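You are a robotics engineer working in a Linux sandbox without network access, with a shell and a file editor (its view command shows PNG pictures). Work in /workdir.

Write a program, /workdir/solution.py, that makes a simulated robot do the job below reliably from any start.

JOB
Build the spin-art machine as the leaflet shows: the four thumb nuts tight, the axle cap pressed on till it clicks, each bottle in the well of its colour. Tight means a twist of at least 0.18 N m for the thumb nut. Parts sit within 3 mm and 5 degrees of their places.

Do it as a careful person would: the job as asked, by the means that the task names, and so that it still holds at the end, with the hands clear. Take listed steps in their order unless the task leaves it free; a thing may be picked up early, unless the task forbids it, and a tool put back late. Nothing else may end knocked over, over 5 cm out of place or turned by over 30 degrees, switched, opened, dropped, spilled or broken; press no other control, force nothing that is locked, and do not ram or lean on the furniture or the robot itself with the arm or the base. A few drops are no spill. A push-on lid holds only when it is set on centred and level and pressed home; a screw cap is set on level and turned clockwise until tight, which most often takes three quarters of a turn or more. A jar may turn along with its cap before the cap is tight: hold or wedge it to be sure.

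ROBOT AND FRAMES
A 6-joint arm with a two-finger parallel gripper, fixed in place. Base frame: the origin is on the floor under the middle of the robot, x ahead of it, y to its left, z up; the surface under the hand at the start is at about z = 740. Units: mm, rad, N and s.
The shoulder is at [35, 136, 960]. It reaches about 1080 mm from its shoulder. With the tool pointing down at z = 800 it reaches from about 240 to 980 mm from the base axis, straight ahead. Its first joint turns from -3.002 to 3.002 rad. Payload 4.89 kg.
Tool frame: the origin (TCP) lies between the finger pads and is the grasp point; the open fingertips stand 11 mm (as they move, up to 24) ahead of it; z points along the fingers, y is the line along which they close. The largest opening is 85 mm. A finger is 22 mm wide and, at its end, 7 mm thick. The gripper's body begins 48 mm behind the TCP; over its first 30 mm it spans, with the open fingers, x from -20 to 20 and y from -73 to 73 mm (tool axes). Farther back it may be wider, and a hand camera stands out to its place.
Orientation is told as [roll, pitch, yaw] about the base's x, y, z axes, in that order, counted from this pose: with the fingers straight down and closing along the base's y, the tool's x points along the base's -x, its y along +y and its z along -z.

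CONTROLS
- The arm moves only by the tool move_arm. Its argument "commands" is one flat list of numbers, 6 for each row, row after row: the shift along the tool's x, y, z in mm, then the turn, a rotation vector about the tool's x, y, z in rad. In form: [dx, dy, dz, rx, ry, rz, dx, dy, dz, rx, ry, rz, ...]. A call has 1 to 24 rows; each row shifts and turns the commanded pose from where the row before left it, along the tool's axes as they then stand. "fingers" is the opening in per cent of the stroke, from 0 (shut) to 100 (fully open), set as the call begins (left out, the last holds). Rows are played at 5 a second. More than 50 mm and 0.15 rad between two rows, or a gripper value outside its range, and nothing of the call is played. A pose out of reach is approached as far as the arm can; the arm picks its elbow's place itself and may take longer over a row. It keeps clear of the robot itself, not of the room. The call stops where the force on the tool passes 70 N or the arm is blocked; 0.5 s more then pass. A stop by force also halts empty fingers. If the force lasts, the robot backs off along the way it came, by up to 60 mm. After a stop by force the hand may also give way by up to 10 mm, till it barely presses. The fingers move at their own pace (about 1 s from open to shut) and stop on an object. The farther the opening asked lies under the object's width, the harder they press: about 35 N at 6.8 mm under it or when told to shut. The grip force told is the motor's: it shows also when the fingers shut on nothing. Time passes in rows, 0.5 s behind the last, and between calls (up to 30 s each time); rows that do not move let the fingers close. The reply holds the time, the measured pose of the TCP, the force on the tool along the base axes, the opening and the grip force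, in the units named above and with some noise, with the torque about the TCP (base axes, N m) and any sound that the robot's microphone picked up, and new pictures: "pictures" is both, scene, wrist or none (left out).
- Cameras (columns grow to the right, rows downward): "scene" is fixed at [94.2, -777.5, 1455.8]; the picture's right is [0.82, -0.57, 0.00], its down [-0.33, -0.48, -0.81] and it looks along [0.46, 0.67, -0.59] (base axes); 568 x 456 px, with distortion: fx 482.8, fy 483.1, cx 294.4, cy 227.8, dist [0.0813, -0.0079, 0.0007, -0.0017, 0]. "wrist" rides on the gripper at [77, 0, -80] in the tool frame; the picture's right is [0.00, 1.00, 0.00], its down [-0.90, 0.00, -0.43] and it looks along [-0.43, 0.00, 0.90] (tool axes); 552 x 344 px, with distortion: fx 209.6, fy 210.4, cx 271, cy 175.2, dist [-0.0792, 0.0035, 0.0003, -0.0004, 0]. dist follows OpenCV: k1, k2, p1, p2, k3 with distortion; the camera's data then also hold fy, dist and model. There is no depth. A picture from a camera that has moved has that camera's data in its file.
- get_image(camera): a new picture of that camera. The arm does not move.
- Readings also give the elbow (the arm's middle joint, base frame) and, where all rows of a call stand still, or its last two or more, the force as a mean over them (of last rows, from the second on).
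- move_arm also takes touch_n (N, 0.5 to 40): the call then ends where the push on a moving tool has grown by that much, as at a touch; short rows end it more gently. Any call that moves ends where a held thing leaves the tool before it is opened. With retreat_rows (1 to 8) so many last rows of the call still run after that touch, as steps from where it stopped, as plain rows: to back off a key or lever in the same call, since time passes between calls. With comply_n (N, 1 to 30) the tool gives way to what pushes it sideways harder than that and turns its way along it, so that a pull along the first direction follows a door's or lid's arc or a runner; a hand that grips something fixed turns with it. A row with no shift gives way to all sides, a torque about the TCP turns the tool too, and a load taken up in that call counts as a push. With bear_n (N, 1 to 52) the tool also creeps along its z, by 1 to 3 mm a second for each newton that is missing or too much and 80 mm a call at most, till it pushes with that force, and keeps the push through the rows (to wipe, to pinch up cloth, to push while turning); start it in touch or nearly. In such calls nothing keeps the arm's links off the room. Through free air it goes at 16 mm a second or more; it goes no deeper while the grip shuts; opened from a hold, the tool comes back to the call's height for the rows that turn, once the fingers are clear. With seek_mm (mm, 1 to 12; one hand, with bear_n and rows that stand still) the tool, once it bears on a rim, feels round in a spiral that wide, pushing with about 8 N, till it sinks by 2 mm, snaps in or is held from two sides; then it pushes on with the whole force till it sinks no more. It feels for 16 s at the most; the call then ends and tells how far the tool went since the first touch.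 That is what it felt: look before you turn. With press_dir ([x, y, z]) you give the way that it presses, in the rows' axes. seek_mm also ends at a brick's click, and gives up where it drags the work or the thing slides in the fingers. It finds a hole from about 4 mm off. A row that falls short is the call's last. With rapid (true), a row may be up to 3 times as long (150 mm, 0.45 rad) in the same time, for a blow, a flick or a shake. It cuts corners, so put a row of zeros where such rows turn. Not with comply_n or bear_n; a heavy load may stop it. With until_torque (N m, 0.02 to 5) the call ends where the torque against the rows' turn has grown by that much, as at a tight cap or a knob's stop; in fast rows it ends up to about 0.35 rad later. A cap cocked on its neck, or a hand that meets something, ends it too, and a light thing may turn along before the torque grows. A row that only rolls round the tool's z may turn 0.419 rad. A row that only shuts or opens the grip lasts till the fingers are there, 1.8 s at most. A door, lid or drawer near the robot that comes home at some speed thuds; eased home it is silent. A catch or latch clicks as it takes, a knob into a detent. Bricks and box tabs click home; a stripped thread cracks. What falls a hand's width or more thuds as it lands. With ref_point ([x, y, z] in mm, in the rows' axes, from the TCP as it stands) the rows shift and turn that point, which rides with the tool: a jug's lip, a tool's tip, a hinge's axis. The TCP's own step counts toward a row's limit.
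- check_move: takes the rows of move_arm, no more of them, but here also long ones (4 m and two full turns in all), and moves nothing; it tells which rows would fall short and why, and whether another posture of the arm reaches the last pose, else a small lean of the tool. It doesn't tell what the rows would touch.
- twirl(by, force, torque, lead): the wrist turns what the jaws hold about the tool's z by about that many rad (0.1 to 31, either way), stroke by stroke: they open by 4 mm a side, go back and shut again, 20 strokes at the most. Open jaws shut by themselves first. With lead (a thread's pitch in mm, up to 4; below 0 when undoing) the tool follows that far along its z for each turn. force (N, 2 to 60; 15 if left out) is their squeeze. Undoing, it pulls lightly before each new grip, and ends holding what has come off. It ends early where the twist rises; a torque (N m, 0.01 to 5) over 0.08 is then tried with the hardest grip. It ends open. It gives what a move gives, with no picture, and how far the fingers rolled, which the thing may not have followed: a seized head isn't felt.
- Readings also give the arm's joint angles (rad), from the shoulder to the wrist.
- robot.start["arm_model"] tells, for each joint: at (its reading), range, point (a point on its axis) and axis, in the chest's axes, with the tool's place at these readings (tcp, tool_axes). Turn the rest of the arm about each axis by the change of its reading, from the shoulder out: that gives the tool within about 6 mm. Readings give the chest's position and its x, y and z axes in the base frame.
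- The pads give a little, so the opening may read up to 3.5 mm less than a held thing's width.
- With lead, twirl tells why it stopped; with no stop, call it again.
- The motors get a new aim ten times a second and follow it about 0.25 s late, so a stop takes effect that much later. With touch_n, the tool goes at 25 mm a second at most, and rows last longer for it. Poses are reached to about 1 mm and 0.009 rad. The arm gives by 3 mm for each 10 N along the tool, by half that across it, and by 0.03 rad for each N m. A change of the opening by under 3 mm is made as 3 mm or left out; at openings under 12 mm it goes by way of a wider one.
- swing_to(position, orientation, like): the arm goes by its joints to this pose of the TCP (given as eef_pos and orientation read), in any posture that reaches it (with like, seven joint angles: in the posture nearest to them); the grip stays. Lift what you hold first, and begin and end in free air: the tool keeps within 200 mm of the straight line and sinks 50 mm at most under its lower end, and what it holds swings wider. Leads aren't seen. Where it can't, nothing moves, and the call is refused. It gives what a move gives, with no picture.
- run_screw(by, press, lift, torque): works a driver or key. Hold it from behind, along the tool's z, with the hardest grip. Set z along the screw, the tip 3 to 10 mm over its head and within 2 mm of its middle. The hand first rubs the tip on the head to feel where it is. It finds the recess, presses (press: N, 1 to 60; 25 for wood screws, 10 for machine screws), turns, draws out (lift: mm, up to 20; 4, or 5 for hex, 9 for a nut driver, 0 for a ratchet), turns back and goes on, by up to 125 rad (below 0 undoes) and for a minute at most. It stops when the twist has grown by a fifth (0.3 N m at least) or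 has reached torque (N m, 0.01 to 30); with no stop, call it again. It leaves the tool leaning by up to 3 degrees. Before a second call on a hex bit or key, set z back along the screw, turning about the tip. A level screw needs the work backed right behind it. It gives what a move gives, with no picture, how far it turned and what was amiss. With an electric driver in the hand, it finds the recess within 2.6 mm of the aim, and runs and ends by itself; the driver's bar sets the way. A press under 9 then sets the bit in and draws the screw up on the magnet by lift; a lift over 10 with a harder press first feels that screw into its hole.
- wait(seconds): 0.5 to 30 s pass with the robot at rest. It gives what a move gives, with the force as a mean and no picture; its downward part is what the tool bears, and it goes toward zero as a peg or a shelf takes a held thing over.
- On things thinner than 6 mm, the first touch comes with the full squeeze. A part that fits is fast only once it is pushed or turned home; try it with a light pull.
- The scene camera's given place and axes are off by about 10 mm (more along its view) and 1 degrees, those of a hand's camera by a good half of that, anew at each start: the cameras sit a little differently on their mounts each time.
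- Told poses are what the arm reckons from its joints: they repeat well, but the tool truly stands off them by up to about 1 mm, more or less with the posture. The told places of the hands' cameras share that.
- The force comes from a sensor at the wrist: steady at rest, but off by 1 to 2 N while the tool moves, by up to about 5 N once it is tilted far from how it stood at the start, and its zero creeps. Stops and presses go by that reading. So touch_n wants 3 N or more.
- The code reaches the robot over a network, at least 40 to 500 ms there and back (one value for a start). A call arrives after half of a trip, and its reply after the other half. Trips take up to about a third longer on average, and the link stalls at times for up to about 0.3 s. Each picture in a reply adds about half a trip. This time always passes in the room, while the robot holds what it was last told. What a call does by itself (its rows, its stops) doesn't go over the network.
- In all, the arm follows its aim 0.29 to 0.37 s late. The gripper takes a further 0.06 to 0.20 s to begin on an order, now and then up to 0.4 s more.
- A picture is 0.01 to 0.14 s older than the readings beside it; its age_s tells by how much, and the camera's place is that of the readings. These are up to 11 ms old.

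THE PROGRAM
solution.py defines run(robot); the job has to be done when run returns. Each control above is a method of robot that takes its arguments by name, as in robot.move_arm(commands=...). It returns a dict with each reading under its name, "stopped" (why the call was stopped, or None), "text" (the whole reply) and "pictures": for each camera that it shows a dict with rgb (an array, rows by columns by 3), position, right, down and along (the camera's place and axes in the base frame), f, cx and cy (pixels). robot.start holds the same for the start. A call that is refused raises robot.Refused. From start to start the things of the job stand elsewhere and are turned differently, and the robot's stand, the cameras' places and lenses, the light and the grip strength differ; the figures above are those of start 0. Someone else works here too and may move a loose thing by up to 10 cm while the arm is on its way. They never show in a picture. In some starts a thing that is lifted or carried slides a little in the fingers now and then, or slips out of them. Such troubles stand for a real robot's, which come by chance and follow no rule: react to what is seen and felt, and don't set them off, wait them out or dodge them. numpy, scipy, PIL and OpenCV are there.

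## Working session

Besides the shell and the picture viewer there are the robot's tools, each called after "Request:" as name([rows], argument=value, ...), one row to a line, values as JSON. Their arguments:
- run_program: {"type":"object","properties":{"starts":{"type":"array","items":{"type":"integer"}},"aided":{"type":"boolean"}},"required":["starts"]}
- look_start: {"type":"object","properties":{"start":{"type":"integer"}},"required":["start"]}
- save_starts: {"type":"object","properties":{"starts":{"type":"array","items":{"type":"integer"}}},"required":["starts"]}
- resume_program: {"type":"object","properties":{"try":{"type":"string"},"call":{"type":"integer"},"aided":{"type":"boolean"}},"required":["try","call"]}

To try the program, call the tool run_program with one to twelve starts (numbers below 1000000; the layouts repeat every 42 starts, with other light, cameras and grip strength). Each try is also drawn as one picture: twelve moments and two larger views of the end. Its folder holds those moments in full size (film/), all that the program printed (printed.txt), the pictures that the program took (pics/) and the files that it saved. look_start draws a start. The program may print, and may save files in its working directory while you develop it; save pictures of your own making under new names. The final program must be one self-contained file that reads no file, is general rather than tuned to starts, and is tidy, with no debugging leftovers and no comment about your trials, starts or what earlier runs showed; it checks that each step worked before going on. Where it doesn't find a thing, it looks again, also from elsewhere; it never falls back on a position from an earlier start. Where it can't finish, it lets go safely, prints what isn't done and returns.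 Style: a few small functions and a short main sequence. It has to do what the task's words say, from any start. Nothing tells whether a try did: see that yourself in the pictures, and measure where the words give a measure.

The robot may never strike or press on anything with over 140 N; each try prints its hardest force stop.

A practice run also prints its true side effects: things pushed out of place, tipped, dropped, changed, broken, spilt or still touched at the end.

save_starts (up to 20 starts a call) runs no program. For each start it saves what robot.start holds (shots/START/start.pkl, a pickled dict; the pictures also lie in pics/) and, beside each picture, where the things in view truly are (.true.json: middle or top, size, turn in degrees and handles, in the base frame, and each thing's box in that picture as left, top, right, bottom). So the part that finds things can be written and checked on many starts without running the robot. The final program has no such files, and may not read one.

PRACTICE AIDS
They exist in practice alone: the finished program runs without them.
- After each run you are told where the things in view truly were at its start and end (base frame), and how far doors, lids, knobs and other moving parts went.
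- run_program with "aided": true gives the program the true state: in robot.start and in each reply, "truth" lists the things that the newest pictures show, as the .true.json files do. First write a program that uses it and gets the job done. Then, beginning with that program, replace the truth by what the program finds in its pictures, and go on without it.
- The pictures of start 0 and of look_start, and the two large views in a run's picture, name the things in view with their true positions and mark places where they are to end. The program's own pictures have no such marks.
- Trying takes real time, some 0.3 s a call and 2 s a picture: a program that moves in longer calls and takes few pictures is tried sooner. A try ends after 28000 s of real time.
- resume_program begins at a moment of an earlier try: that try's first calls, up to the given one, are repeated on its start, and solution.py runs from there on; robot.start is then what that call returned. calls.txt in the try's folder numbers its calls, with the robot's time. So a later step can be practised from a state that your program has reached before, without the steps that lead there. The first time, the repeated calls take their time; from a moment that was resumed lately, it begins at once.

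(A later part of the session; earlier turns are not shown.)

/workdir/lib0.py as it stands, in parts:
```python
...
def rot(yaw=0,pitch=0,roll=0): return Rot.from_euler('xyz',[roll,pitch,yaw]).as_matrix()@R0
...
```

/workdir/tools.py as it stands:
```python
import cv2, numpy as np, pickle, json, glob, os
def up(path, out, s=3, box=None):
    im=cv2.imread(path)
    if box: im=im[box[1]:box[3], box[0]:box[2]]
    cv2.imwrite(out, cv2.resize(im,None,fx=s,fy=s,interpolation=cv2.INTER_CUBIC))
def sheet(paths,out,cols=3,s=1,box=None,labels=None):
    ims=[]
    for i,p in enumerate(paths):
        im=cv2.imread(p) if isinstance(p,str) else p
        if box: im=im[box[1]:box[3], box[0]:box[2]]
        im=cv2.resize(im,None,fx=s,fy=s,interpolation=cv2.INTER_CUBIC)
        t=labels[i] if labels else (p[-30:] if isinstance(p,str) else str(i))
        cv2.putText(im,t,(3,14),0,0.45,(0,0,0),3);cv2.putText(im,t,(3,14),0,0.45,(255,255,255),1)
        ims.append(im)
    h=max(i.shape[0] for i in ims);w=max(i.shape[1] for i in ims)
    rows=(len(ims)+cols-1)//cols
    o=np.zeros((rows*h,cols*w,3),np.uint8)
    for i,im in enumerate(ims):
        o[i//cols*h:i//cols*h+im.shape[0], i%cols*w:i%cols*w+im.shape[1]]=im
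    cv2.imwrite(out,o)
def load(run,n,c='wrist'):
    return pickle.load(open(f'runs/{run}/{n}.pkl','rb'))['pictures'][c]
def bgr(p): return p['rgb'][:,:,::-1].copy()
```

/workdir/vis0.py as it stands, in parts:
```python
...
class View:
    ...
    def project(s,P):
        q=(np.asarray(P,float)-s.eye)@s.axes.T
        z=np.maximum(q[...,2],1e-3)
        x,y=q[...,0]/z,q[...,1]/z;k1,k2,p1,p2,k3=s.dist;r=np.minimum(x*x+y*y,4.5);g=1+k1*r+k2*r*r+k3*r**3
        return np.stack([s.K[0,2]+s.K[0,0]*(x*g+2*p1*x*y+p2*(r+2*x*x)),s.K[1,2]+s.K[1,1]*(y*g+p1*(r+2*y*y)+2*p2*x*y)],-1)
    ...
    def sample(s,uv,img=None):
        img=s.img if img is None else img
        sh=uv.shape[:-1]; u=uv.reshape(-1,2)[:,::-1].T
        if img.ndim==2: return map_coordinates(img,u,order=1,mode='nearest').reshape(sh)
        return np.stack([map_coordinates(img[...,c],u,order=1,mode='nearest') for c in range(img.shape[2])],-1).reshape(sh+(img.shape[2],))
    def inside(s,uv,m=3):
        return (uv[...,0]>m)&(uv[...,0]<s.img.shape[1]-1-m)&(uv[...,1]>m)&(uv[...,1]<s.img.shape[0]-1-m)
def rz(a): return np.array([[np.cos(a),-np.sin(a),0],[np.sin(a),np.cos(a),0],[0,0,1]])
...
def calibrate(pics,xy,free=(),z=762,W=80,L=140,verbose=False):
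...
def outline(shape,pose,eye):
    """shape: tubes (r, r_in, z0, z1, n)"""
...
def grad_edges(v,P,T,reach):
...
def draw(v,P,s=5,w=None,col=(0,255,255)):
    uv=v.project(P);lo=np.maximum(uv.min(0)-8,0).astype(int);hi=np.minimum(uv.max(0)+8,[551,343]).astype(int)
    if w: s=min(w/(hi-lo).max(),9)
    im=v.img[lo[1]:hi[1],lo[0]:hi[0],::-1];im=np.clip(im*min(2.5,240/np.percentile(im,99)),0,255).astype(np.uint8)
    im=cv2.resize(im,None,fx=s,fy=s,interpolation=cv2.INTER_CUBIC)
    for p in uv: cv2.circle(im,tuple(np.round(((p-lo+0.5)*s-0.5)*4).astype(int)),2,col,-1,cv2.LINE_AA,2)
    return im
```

View /workdir/v/a.png

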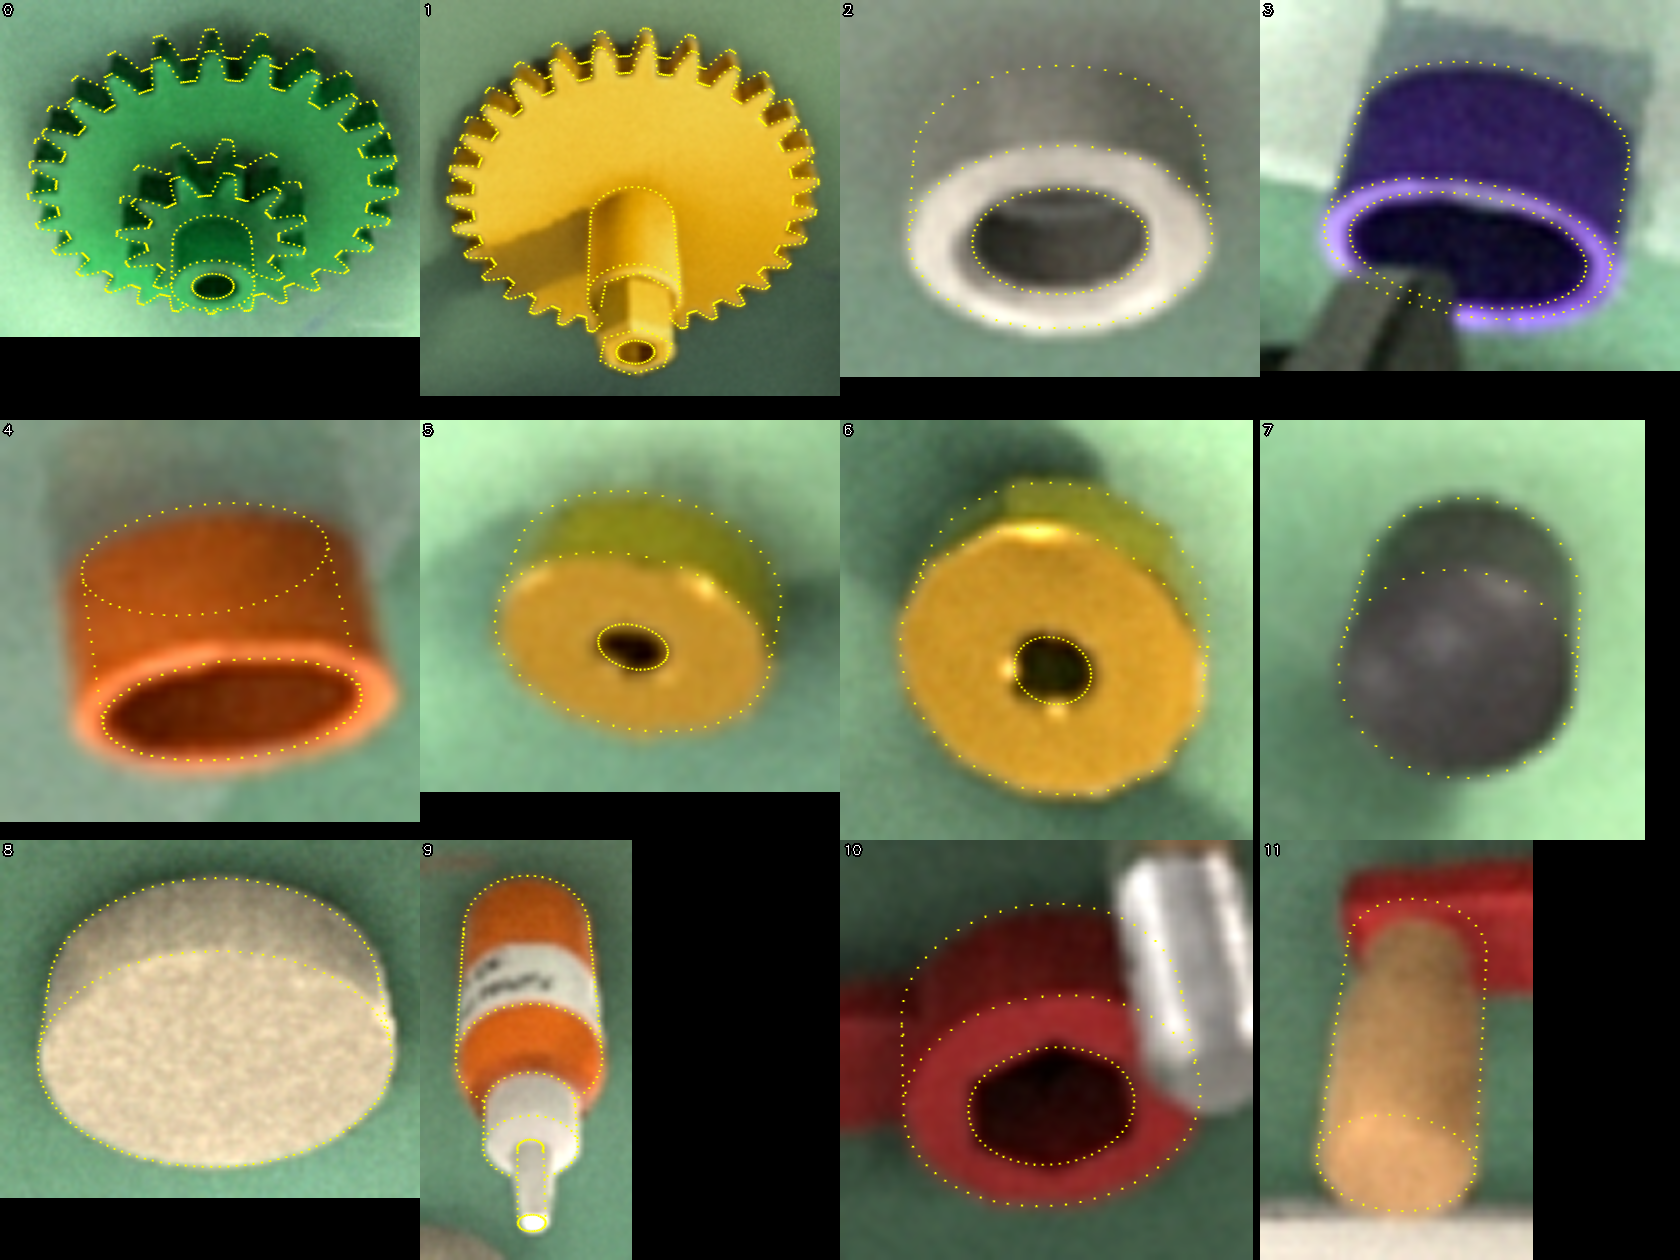

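View /workdir/v/b.png

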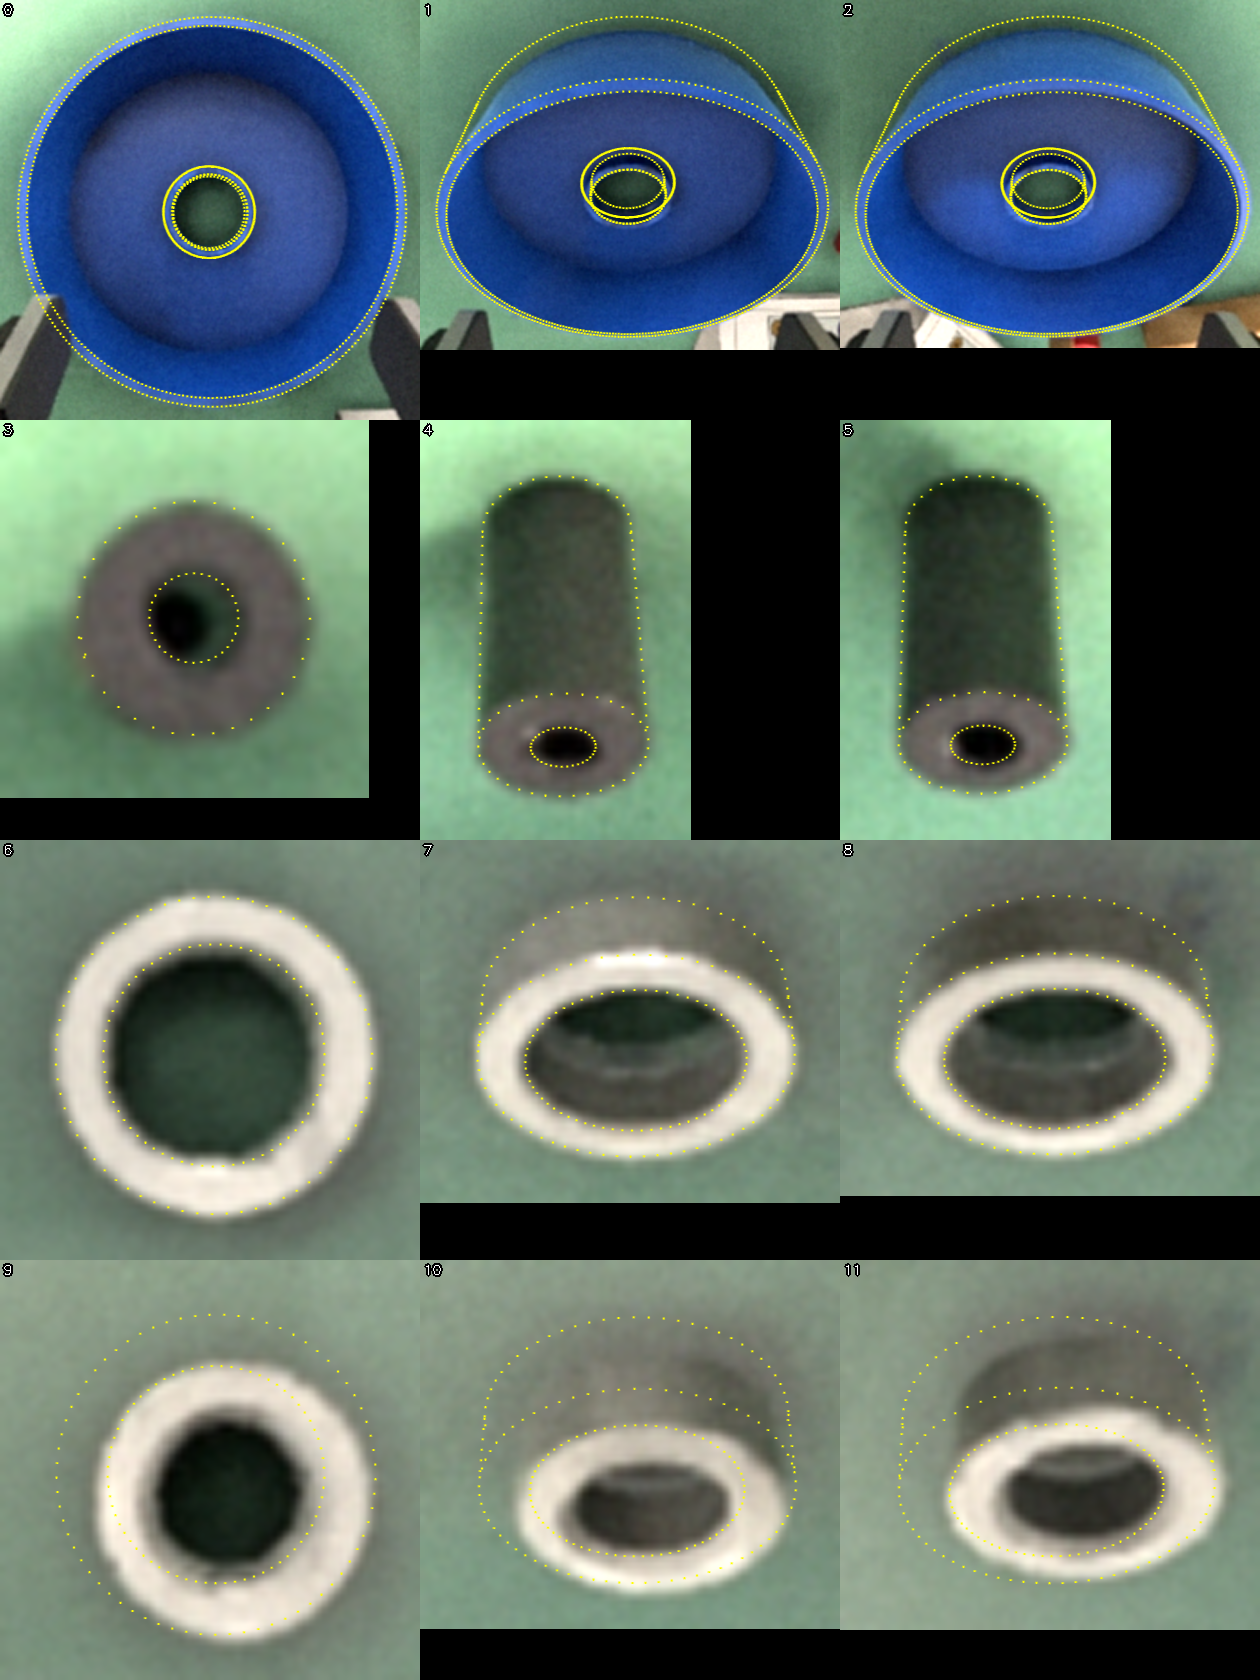

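```bash
cd /workdir; cat > t4.py <<'EOF'
import t2
from t2 import *
def tri(V,guess,z0,z1,r):
    # axis position from the symmetry of the two silhouette edges
    c=np.array(guess,float)
    for reach in (3,2,1.5):
        D=[]
        for v in V:
            P,T,vis,I=outline([(r,0,z0,z1)],[c[0],c[1],0,0],v.eye);m=I==3
            if np.hypot(*(v.eye[:2]-c))<60: continue
            D.append((v,P[m],grad_edges(v,P[m],T[m],reach)))
        def res(y): return np.concatenate([((v.project(P+np.c_[y[:2]+(P[:,:2]-c)*y[2],np.zeros(len(P))])-e)*n).sum(1)*w for v,P,(e,n,w) in D])
        o=least_squares(res,[0,0,0],loss='cauchy',f_scale=0.4);c=c+o.x[:2];r*=1+o.x[2]
    return c,r
A=[];ims=[]
for i in range(12):
    run=f'008_start{i}';xy=eval(open(f'runs/{run}/printed.txt').readline())[0]
    pics=[load(run,f'c{k}') for k in range(5)]+[load(run,f's{k}') for k in range(6)]
    x,r=calibrate(pics,xy,z=768);V=[View(p,x) for p in pics[1:5]]
    row=[]
    for g,z0,z1,r in [((64,126),775,814,3),((64,-126),775,814,3),((-64,126),775,814,3),((-64,-126),775,814,3),((0,-61),780,835,4),((0,2),769,792,4),((0,60),769,790,4)]:
        c,r=tri(V,x[6:8]+g,z0,z1,r);row.append(np.r_[rz(-x[8]/100)[:2,:2]@(c-x[6:8]),r])
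    A.append(row)
    if i==7:
        for v in V[:1]+V[3:]:
          for g in [(-64,126),(-64,-126)]:
            P,T,vis,I=outline([(3,0,28,64),(3.01,0,64,77)],[x[6]+g[0],x[7]+g[1],740,0],v.eye);ims.append(draw(v,P[vis],w=400))
A=np.array(A);print(np.median(A,0));print(A.std(0))
v=View(load('006_start0','coverB0'),fix);g=np.mgrid[470:790:.25,220:420:.25].transpose(2,1,0)
for n in ['coverB0','coverA0']:
    v=View(load('006_start0',n),fix);im=v.sample(v.project(np.dstack([g,np.full(g.shape[:2],743)])))
    cv2.imwrite(f'v/{n}.png',np.clip(im[...,::-1]*1.5,0,255))
    gr=cv2.GaussianBlur(im[...,1],(0,0),6)-cv2.GaussianBlur(im[...,1],(0,0),20)
    for gx,gy in [(502,256),(502,384),(754,256),(754,384)]:
        a,b=int((gy-220)*4),int((gx-470)*4);w=gr[a-24:a+24,b-24:b+24];k=np.unravel_index(w.argmin(),w.shape);print(n,gx+(k[1]-24)/4,gy+(k[0]-24)/4,w.min())
ims.append(cv2.resize(cv2.imread('v/coverB0.png')[60:460,60:460],(400,400)))
sheet(ims,'v/a.png',5,0.8)
EOF
time python3 t4.py 2>&1 | grep -v -i warn
```

```text
[[  63.    123.96    2.72]
 [  63.35 -123.69    2.61]
 [ -63.03  123.48    2.88]
 [ -64.   -124.61    2.78]
 [   0.46  -61.15    3.63]
 [   0.11    2.47    3.35]
 [  -0.15   59.99    3.71]]
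[[0.38 0.93 0.54]
 [0.34 0.77 0.36]
 [0.4  1.27 0.6 ]
 [1.21 1.06 0.25]
 [0.52 0.23 0.08]
 [0.62 0.42 0.3 ]
 [0.39 0.37 0.22]]
coverB0 505.0 257.25 -32.732674
coverB0 506.0 383.25 -15.829849
coverB0 759.75 260.25 -0.14157867
coverB0 759.75 378.0 -0.69031525
coverA0 497.0 260.0 -0.6806793
coverA0 506.75 387.25 -18.9795
coverA0 748.5 261.25 -20.123123
coverA0 749.0 386.0 -15.773506
real	0m9.792s
user	0m14.559s
sys	0m0.328s
```

View /workdir/v/a.png

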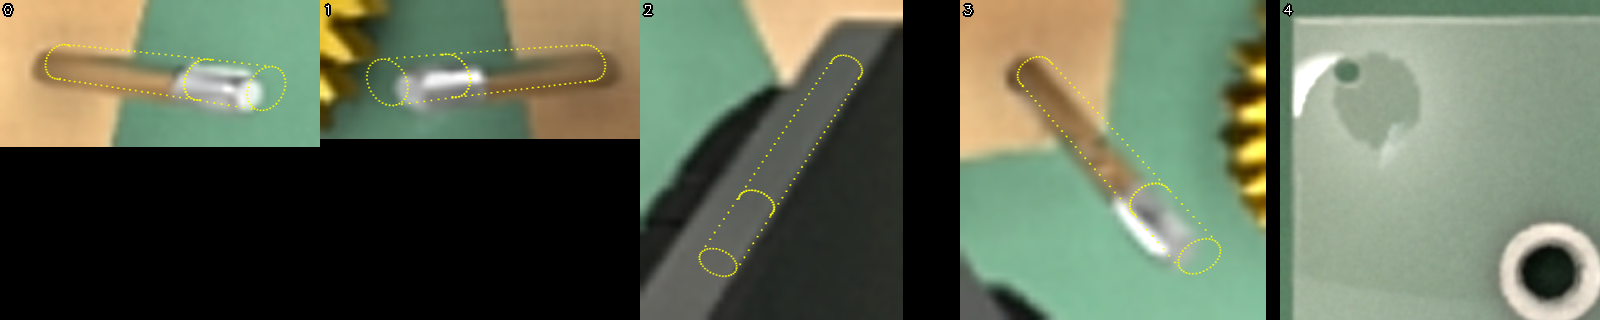

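```bash
cd /workdir
cat > t5.py <<'EOF'
from vis0 import *
from tools import *
import collections,warnings
warnings.simplefilter('ignore')
np.set_printoptions(precision=2,suppress=True,linewidth=200)
def truth(i):
    T={}
    for c in ['scene','wrist']:
        for t in json.load(open(f'shots/{i}/pics/000_{c}.true.json'))['things']: T[(t['name'],tuple(t['centre']))]=t
    return list(T.values())
def feats(img):
    im=cv2.GaussianBlur(img,(0,0),0.8)+6
    L=np.log(im);f=np.dstack([L[...,0]-L[...,1],L[...,2]-L[...,1],L[...,1]])
    g=(f[...,0]<-0.12)&(f[...,1]<0.05)&(im[...,1]>45)
    m=np.median(f[g],0)
    g&=(abs(f[...,0]-m[0])<0.14)&(abs(f[...,1]-m[1])<0.12)
    w=g.astype(np.float32)
    loc=(cv2.GaussianBlur(f*w[...,None],(0,0),14)+m*1e-3)/(cv2.GaussianBlur(w,(0,0),14)[...,None]+1e-3)
    return f-loc,m
if __name__=='__main__':
  S=collections.defaultdict(list);FX={}
  for i in range(12):
    run=f'008_start{i}';xy=eval(open(f'runs/{run}/printed.txt').readline())[0]
    pics=[load(run,f'c{k}') for k in range(5)]+[load(run,f's{k}') for k in range(6)]
    x,r=calibrate(pics,xy,z=768);FX[i]=x
    for p in pics:
        v=View(p,x);f,m=feats(v.img);S['table_abs'].append(m[None])
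        def add(n,P):
            uv=v.project(np.array(P,float));ok=v.inside(uv,6)&((uv[:,1]<200))
            if ok.all(): S[n].append(v.sample(uv,f))
        a=np.arange(8)*np.pi/4
        ring=lambda c,r,z:np.c_[c[0]+r*np.cos(a),c[1]+r*np.sin(a),np.full(8,740+z)]
        add('wood',ring(x[6:8]+[0,30],45,28))
        for t in truth(i):
            c=t['centre'];n=t['name']
            for nn,r,z in {'spindle gear':[('spindle',10,8),('spindle',2,40)],'double gear':[('green',28,8)],'crank gear':[('yellow',28,8)],'spacer':[('spacer_top',6,32),('spacer_side',3,14)],'splash guard':[('blue',40,5)],'turntable':[('turn',20,8),('turn_rim',44.5,20)],'round canvas':[('canvas',18,16)],'thumb nut':[('nut',8,13)],'dropper bottle':[('bottle',4,10)],'gear cover':[('cover',25,4)]}.get(n,[]):
                add(nn,ring(c,r,z))
            if n=='gear cover':
                R=rz(np.radians(t['yaw']))[:2,:2]
                add('purple',ring(c[:2]+R@[21,-59.5],15.5,20));add('orange',ring(c[:2]+R@[21,59.5],15.5,20));add('ring',ring(c[:2]+R@[61,0],14.5,13))
            if n in('spacer','thumb nut'): add('table_near',ring(c,32,0))
  pickle.dump(FX,open('fx.pkl','wb'))
  for k,v in S.items():
    v=np.vstack(v);print(f'{k:12s}',len(v),*[np.percentile(v[:,j],[3,15,50,85,97]) for j in range(3)])
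EOF
python3 t5.py
```

```text
table_abs    132 [-0.44 -0.37 -0.32 -0.29 -0.28] [-0.29 -0.27 -0.23 -0.15 -0.13] [4.55 4.63 4.82 4.94 5.1 ]
wood         544 [0.51 0.53 0.56 0.58 0.59] [-0.25 -0.22 -0.18 -0.14 -0.12] [-0.11  0.03  0.2   0.34  0.5 ]
yellow       336 [0.32 0.46 0.52 0.54 0.56] [-1.81 -1.42 -1.18 -0.84 -0.67] [0.01 0.21 0.29 0.38 0.49]
spacer_top   1392 [0.13 0.19 0.27 0.32 0.34] [0.07 0.1  0.16 0.19 0.22] [-0.9  -0.77 -0.58 -0.41 -0.27]
spacer_side  1592 [0.05 0.1  0.16 0.27 0.33] [0.   0.04 0.09 0.15 0.2 ] [-1.31 -1.2  -1.04 -0.7  -0.38]
table_near   1968 [-0.03 -0.02 -0.    0.04  0.52] [-0.18 -0.01 -0.    0.01  0.06] [-0.4  -0.05  0.02  0.08  0.28]
cover        464 [-0.01 -0.01  0.    0.03  0.14] [-0.01 -0.01  0.    0.02  0.08] [-0.05 -0.01  0.01  0.03  0.19]
purple       424 [0.25 0.31 0.39 0.5  0.56] [0.42 0.51 0.66 0.87 1.01] [-1.18 -0.86 -0.57 -0.37 -0.24]
orange       368 [0.45 0.58 0.75 0.89 1.05] [-0.81 -0.52 -0.29 -0.14 -0.06] [-0.82 -0.46 -0.28 -0.11 -0.02]
ring         352 [0.16 0.19 0.21 0.23 0.26] [0.06 0.07 0.08 0.1  0.13] [0.13 0.28 0.38 0.49 0.84]
blue         280 [-0.36 -0.26 -0.12 -0.04  0.01] [0.67 0.74 0.79 0.83 0.88] [-0.7  -0.53 -0.35 -0.18 -0.04]
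nut          792 [0.31 0.5  0.54 0.57 0.59] [-0.84 -0.79 -0.73 -0.61  0.12] [-0.28 -0.18 -0.01  0.2   0.58]
spindle      608 [1.15 1.32 1.51 1.65 1.77] [0.1  0.14 0.19 0.22 0.25] [-1.35 -1.22 -1.03 -0.8  -0.54]
green        336 [-0.98 -0.84 -0.63 -0.39 -0.26] [-0.47 -0.42 -0.36 -0.26 -0.19] [-0.18 -0.03  0.04  0.11  0.17]
canvas       208 [0.35 0.36 0.37 0.38 0.39] [0.04 0.04 0.06 0.07 0.08] [0.34 0.36 0.38 0.41 0.43]
bottle       512 [0.3  0.36 0.7  0.95 0.99] [-0.89 -0.76  0.05  1.    1.22] [-1.2  -0.87 -0.34  0.13  0.33]
turn         184 [0.31 0.32 0.34 0.34 0.35] [0.14 0.15 0.16 0.17 0.18] [0.37 0.44 0.48 0.53 0.59]
turn_rim     128 [0.23 0.27 0.31 0.33 0.34] [0.11 0.12 0.14 0.15 0.17] [0.09 0.17 0.3  0.42 0.48]
```

```bash
cd /workdir; cat > t6.py <<'EOF'
from vis0 import *
from tools import *
import itertools
from lib0 import rot
fix=pickle.load(open('fx.pkl','rb'))[0]
def tip(w): return -32.7+np.sqrt(57**2-(w/2-6)**2)
def boxes(w):
    t=tip(w);h=w/2
    return [((-11,11),(h,h+7.5),(t-37,t)),((-14,14),(h,h+24),(t-58,t-37)),((-20,20),(0,min(h+45,73)),(-78,t-55))]
ims=[]
for f in (100,50,30,0):
    d=pickle.load(open(f'runs/007_start0/f{f}.pkl','rb'));o=d['orientation'];R=rot(o[2],o[1],o[0])
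    v=View(d['pictures']['wrist'],fix);im=cv2.resize(np.clip(v.img[150:,100:452,::-1]*1.8,0,255).astype(np.uint8),None,fx=2.4,fy=2.4,interpolation=cv2.INTER_CUBIC)
    for b in boxes(d['width']):
      for s in(1,-1):
        C=np.array(list(itertools.product(*b)))*[1,s,1]
        for i,j in itertools.combinations(range(8),2):
            if (C[i]!=C[j]).sum()==1:
                uv=(v.project(np.linspace(C[i],C[j],10)@R.T+d['eef_pos'])-[100,150]+.5)*2.4-.5
                cv2.polylines(im,[np.round(uv).astype(np.int32)],False,(0,255,255),1)
    ims.append(im)
sheet(ims,'v/a.png',2)
EOF
python3 t6.py
```

```text
(no output)
```

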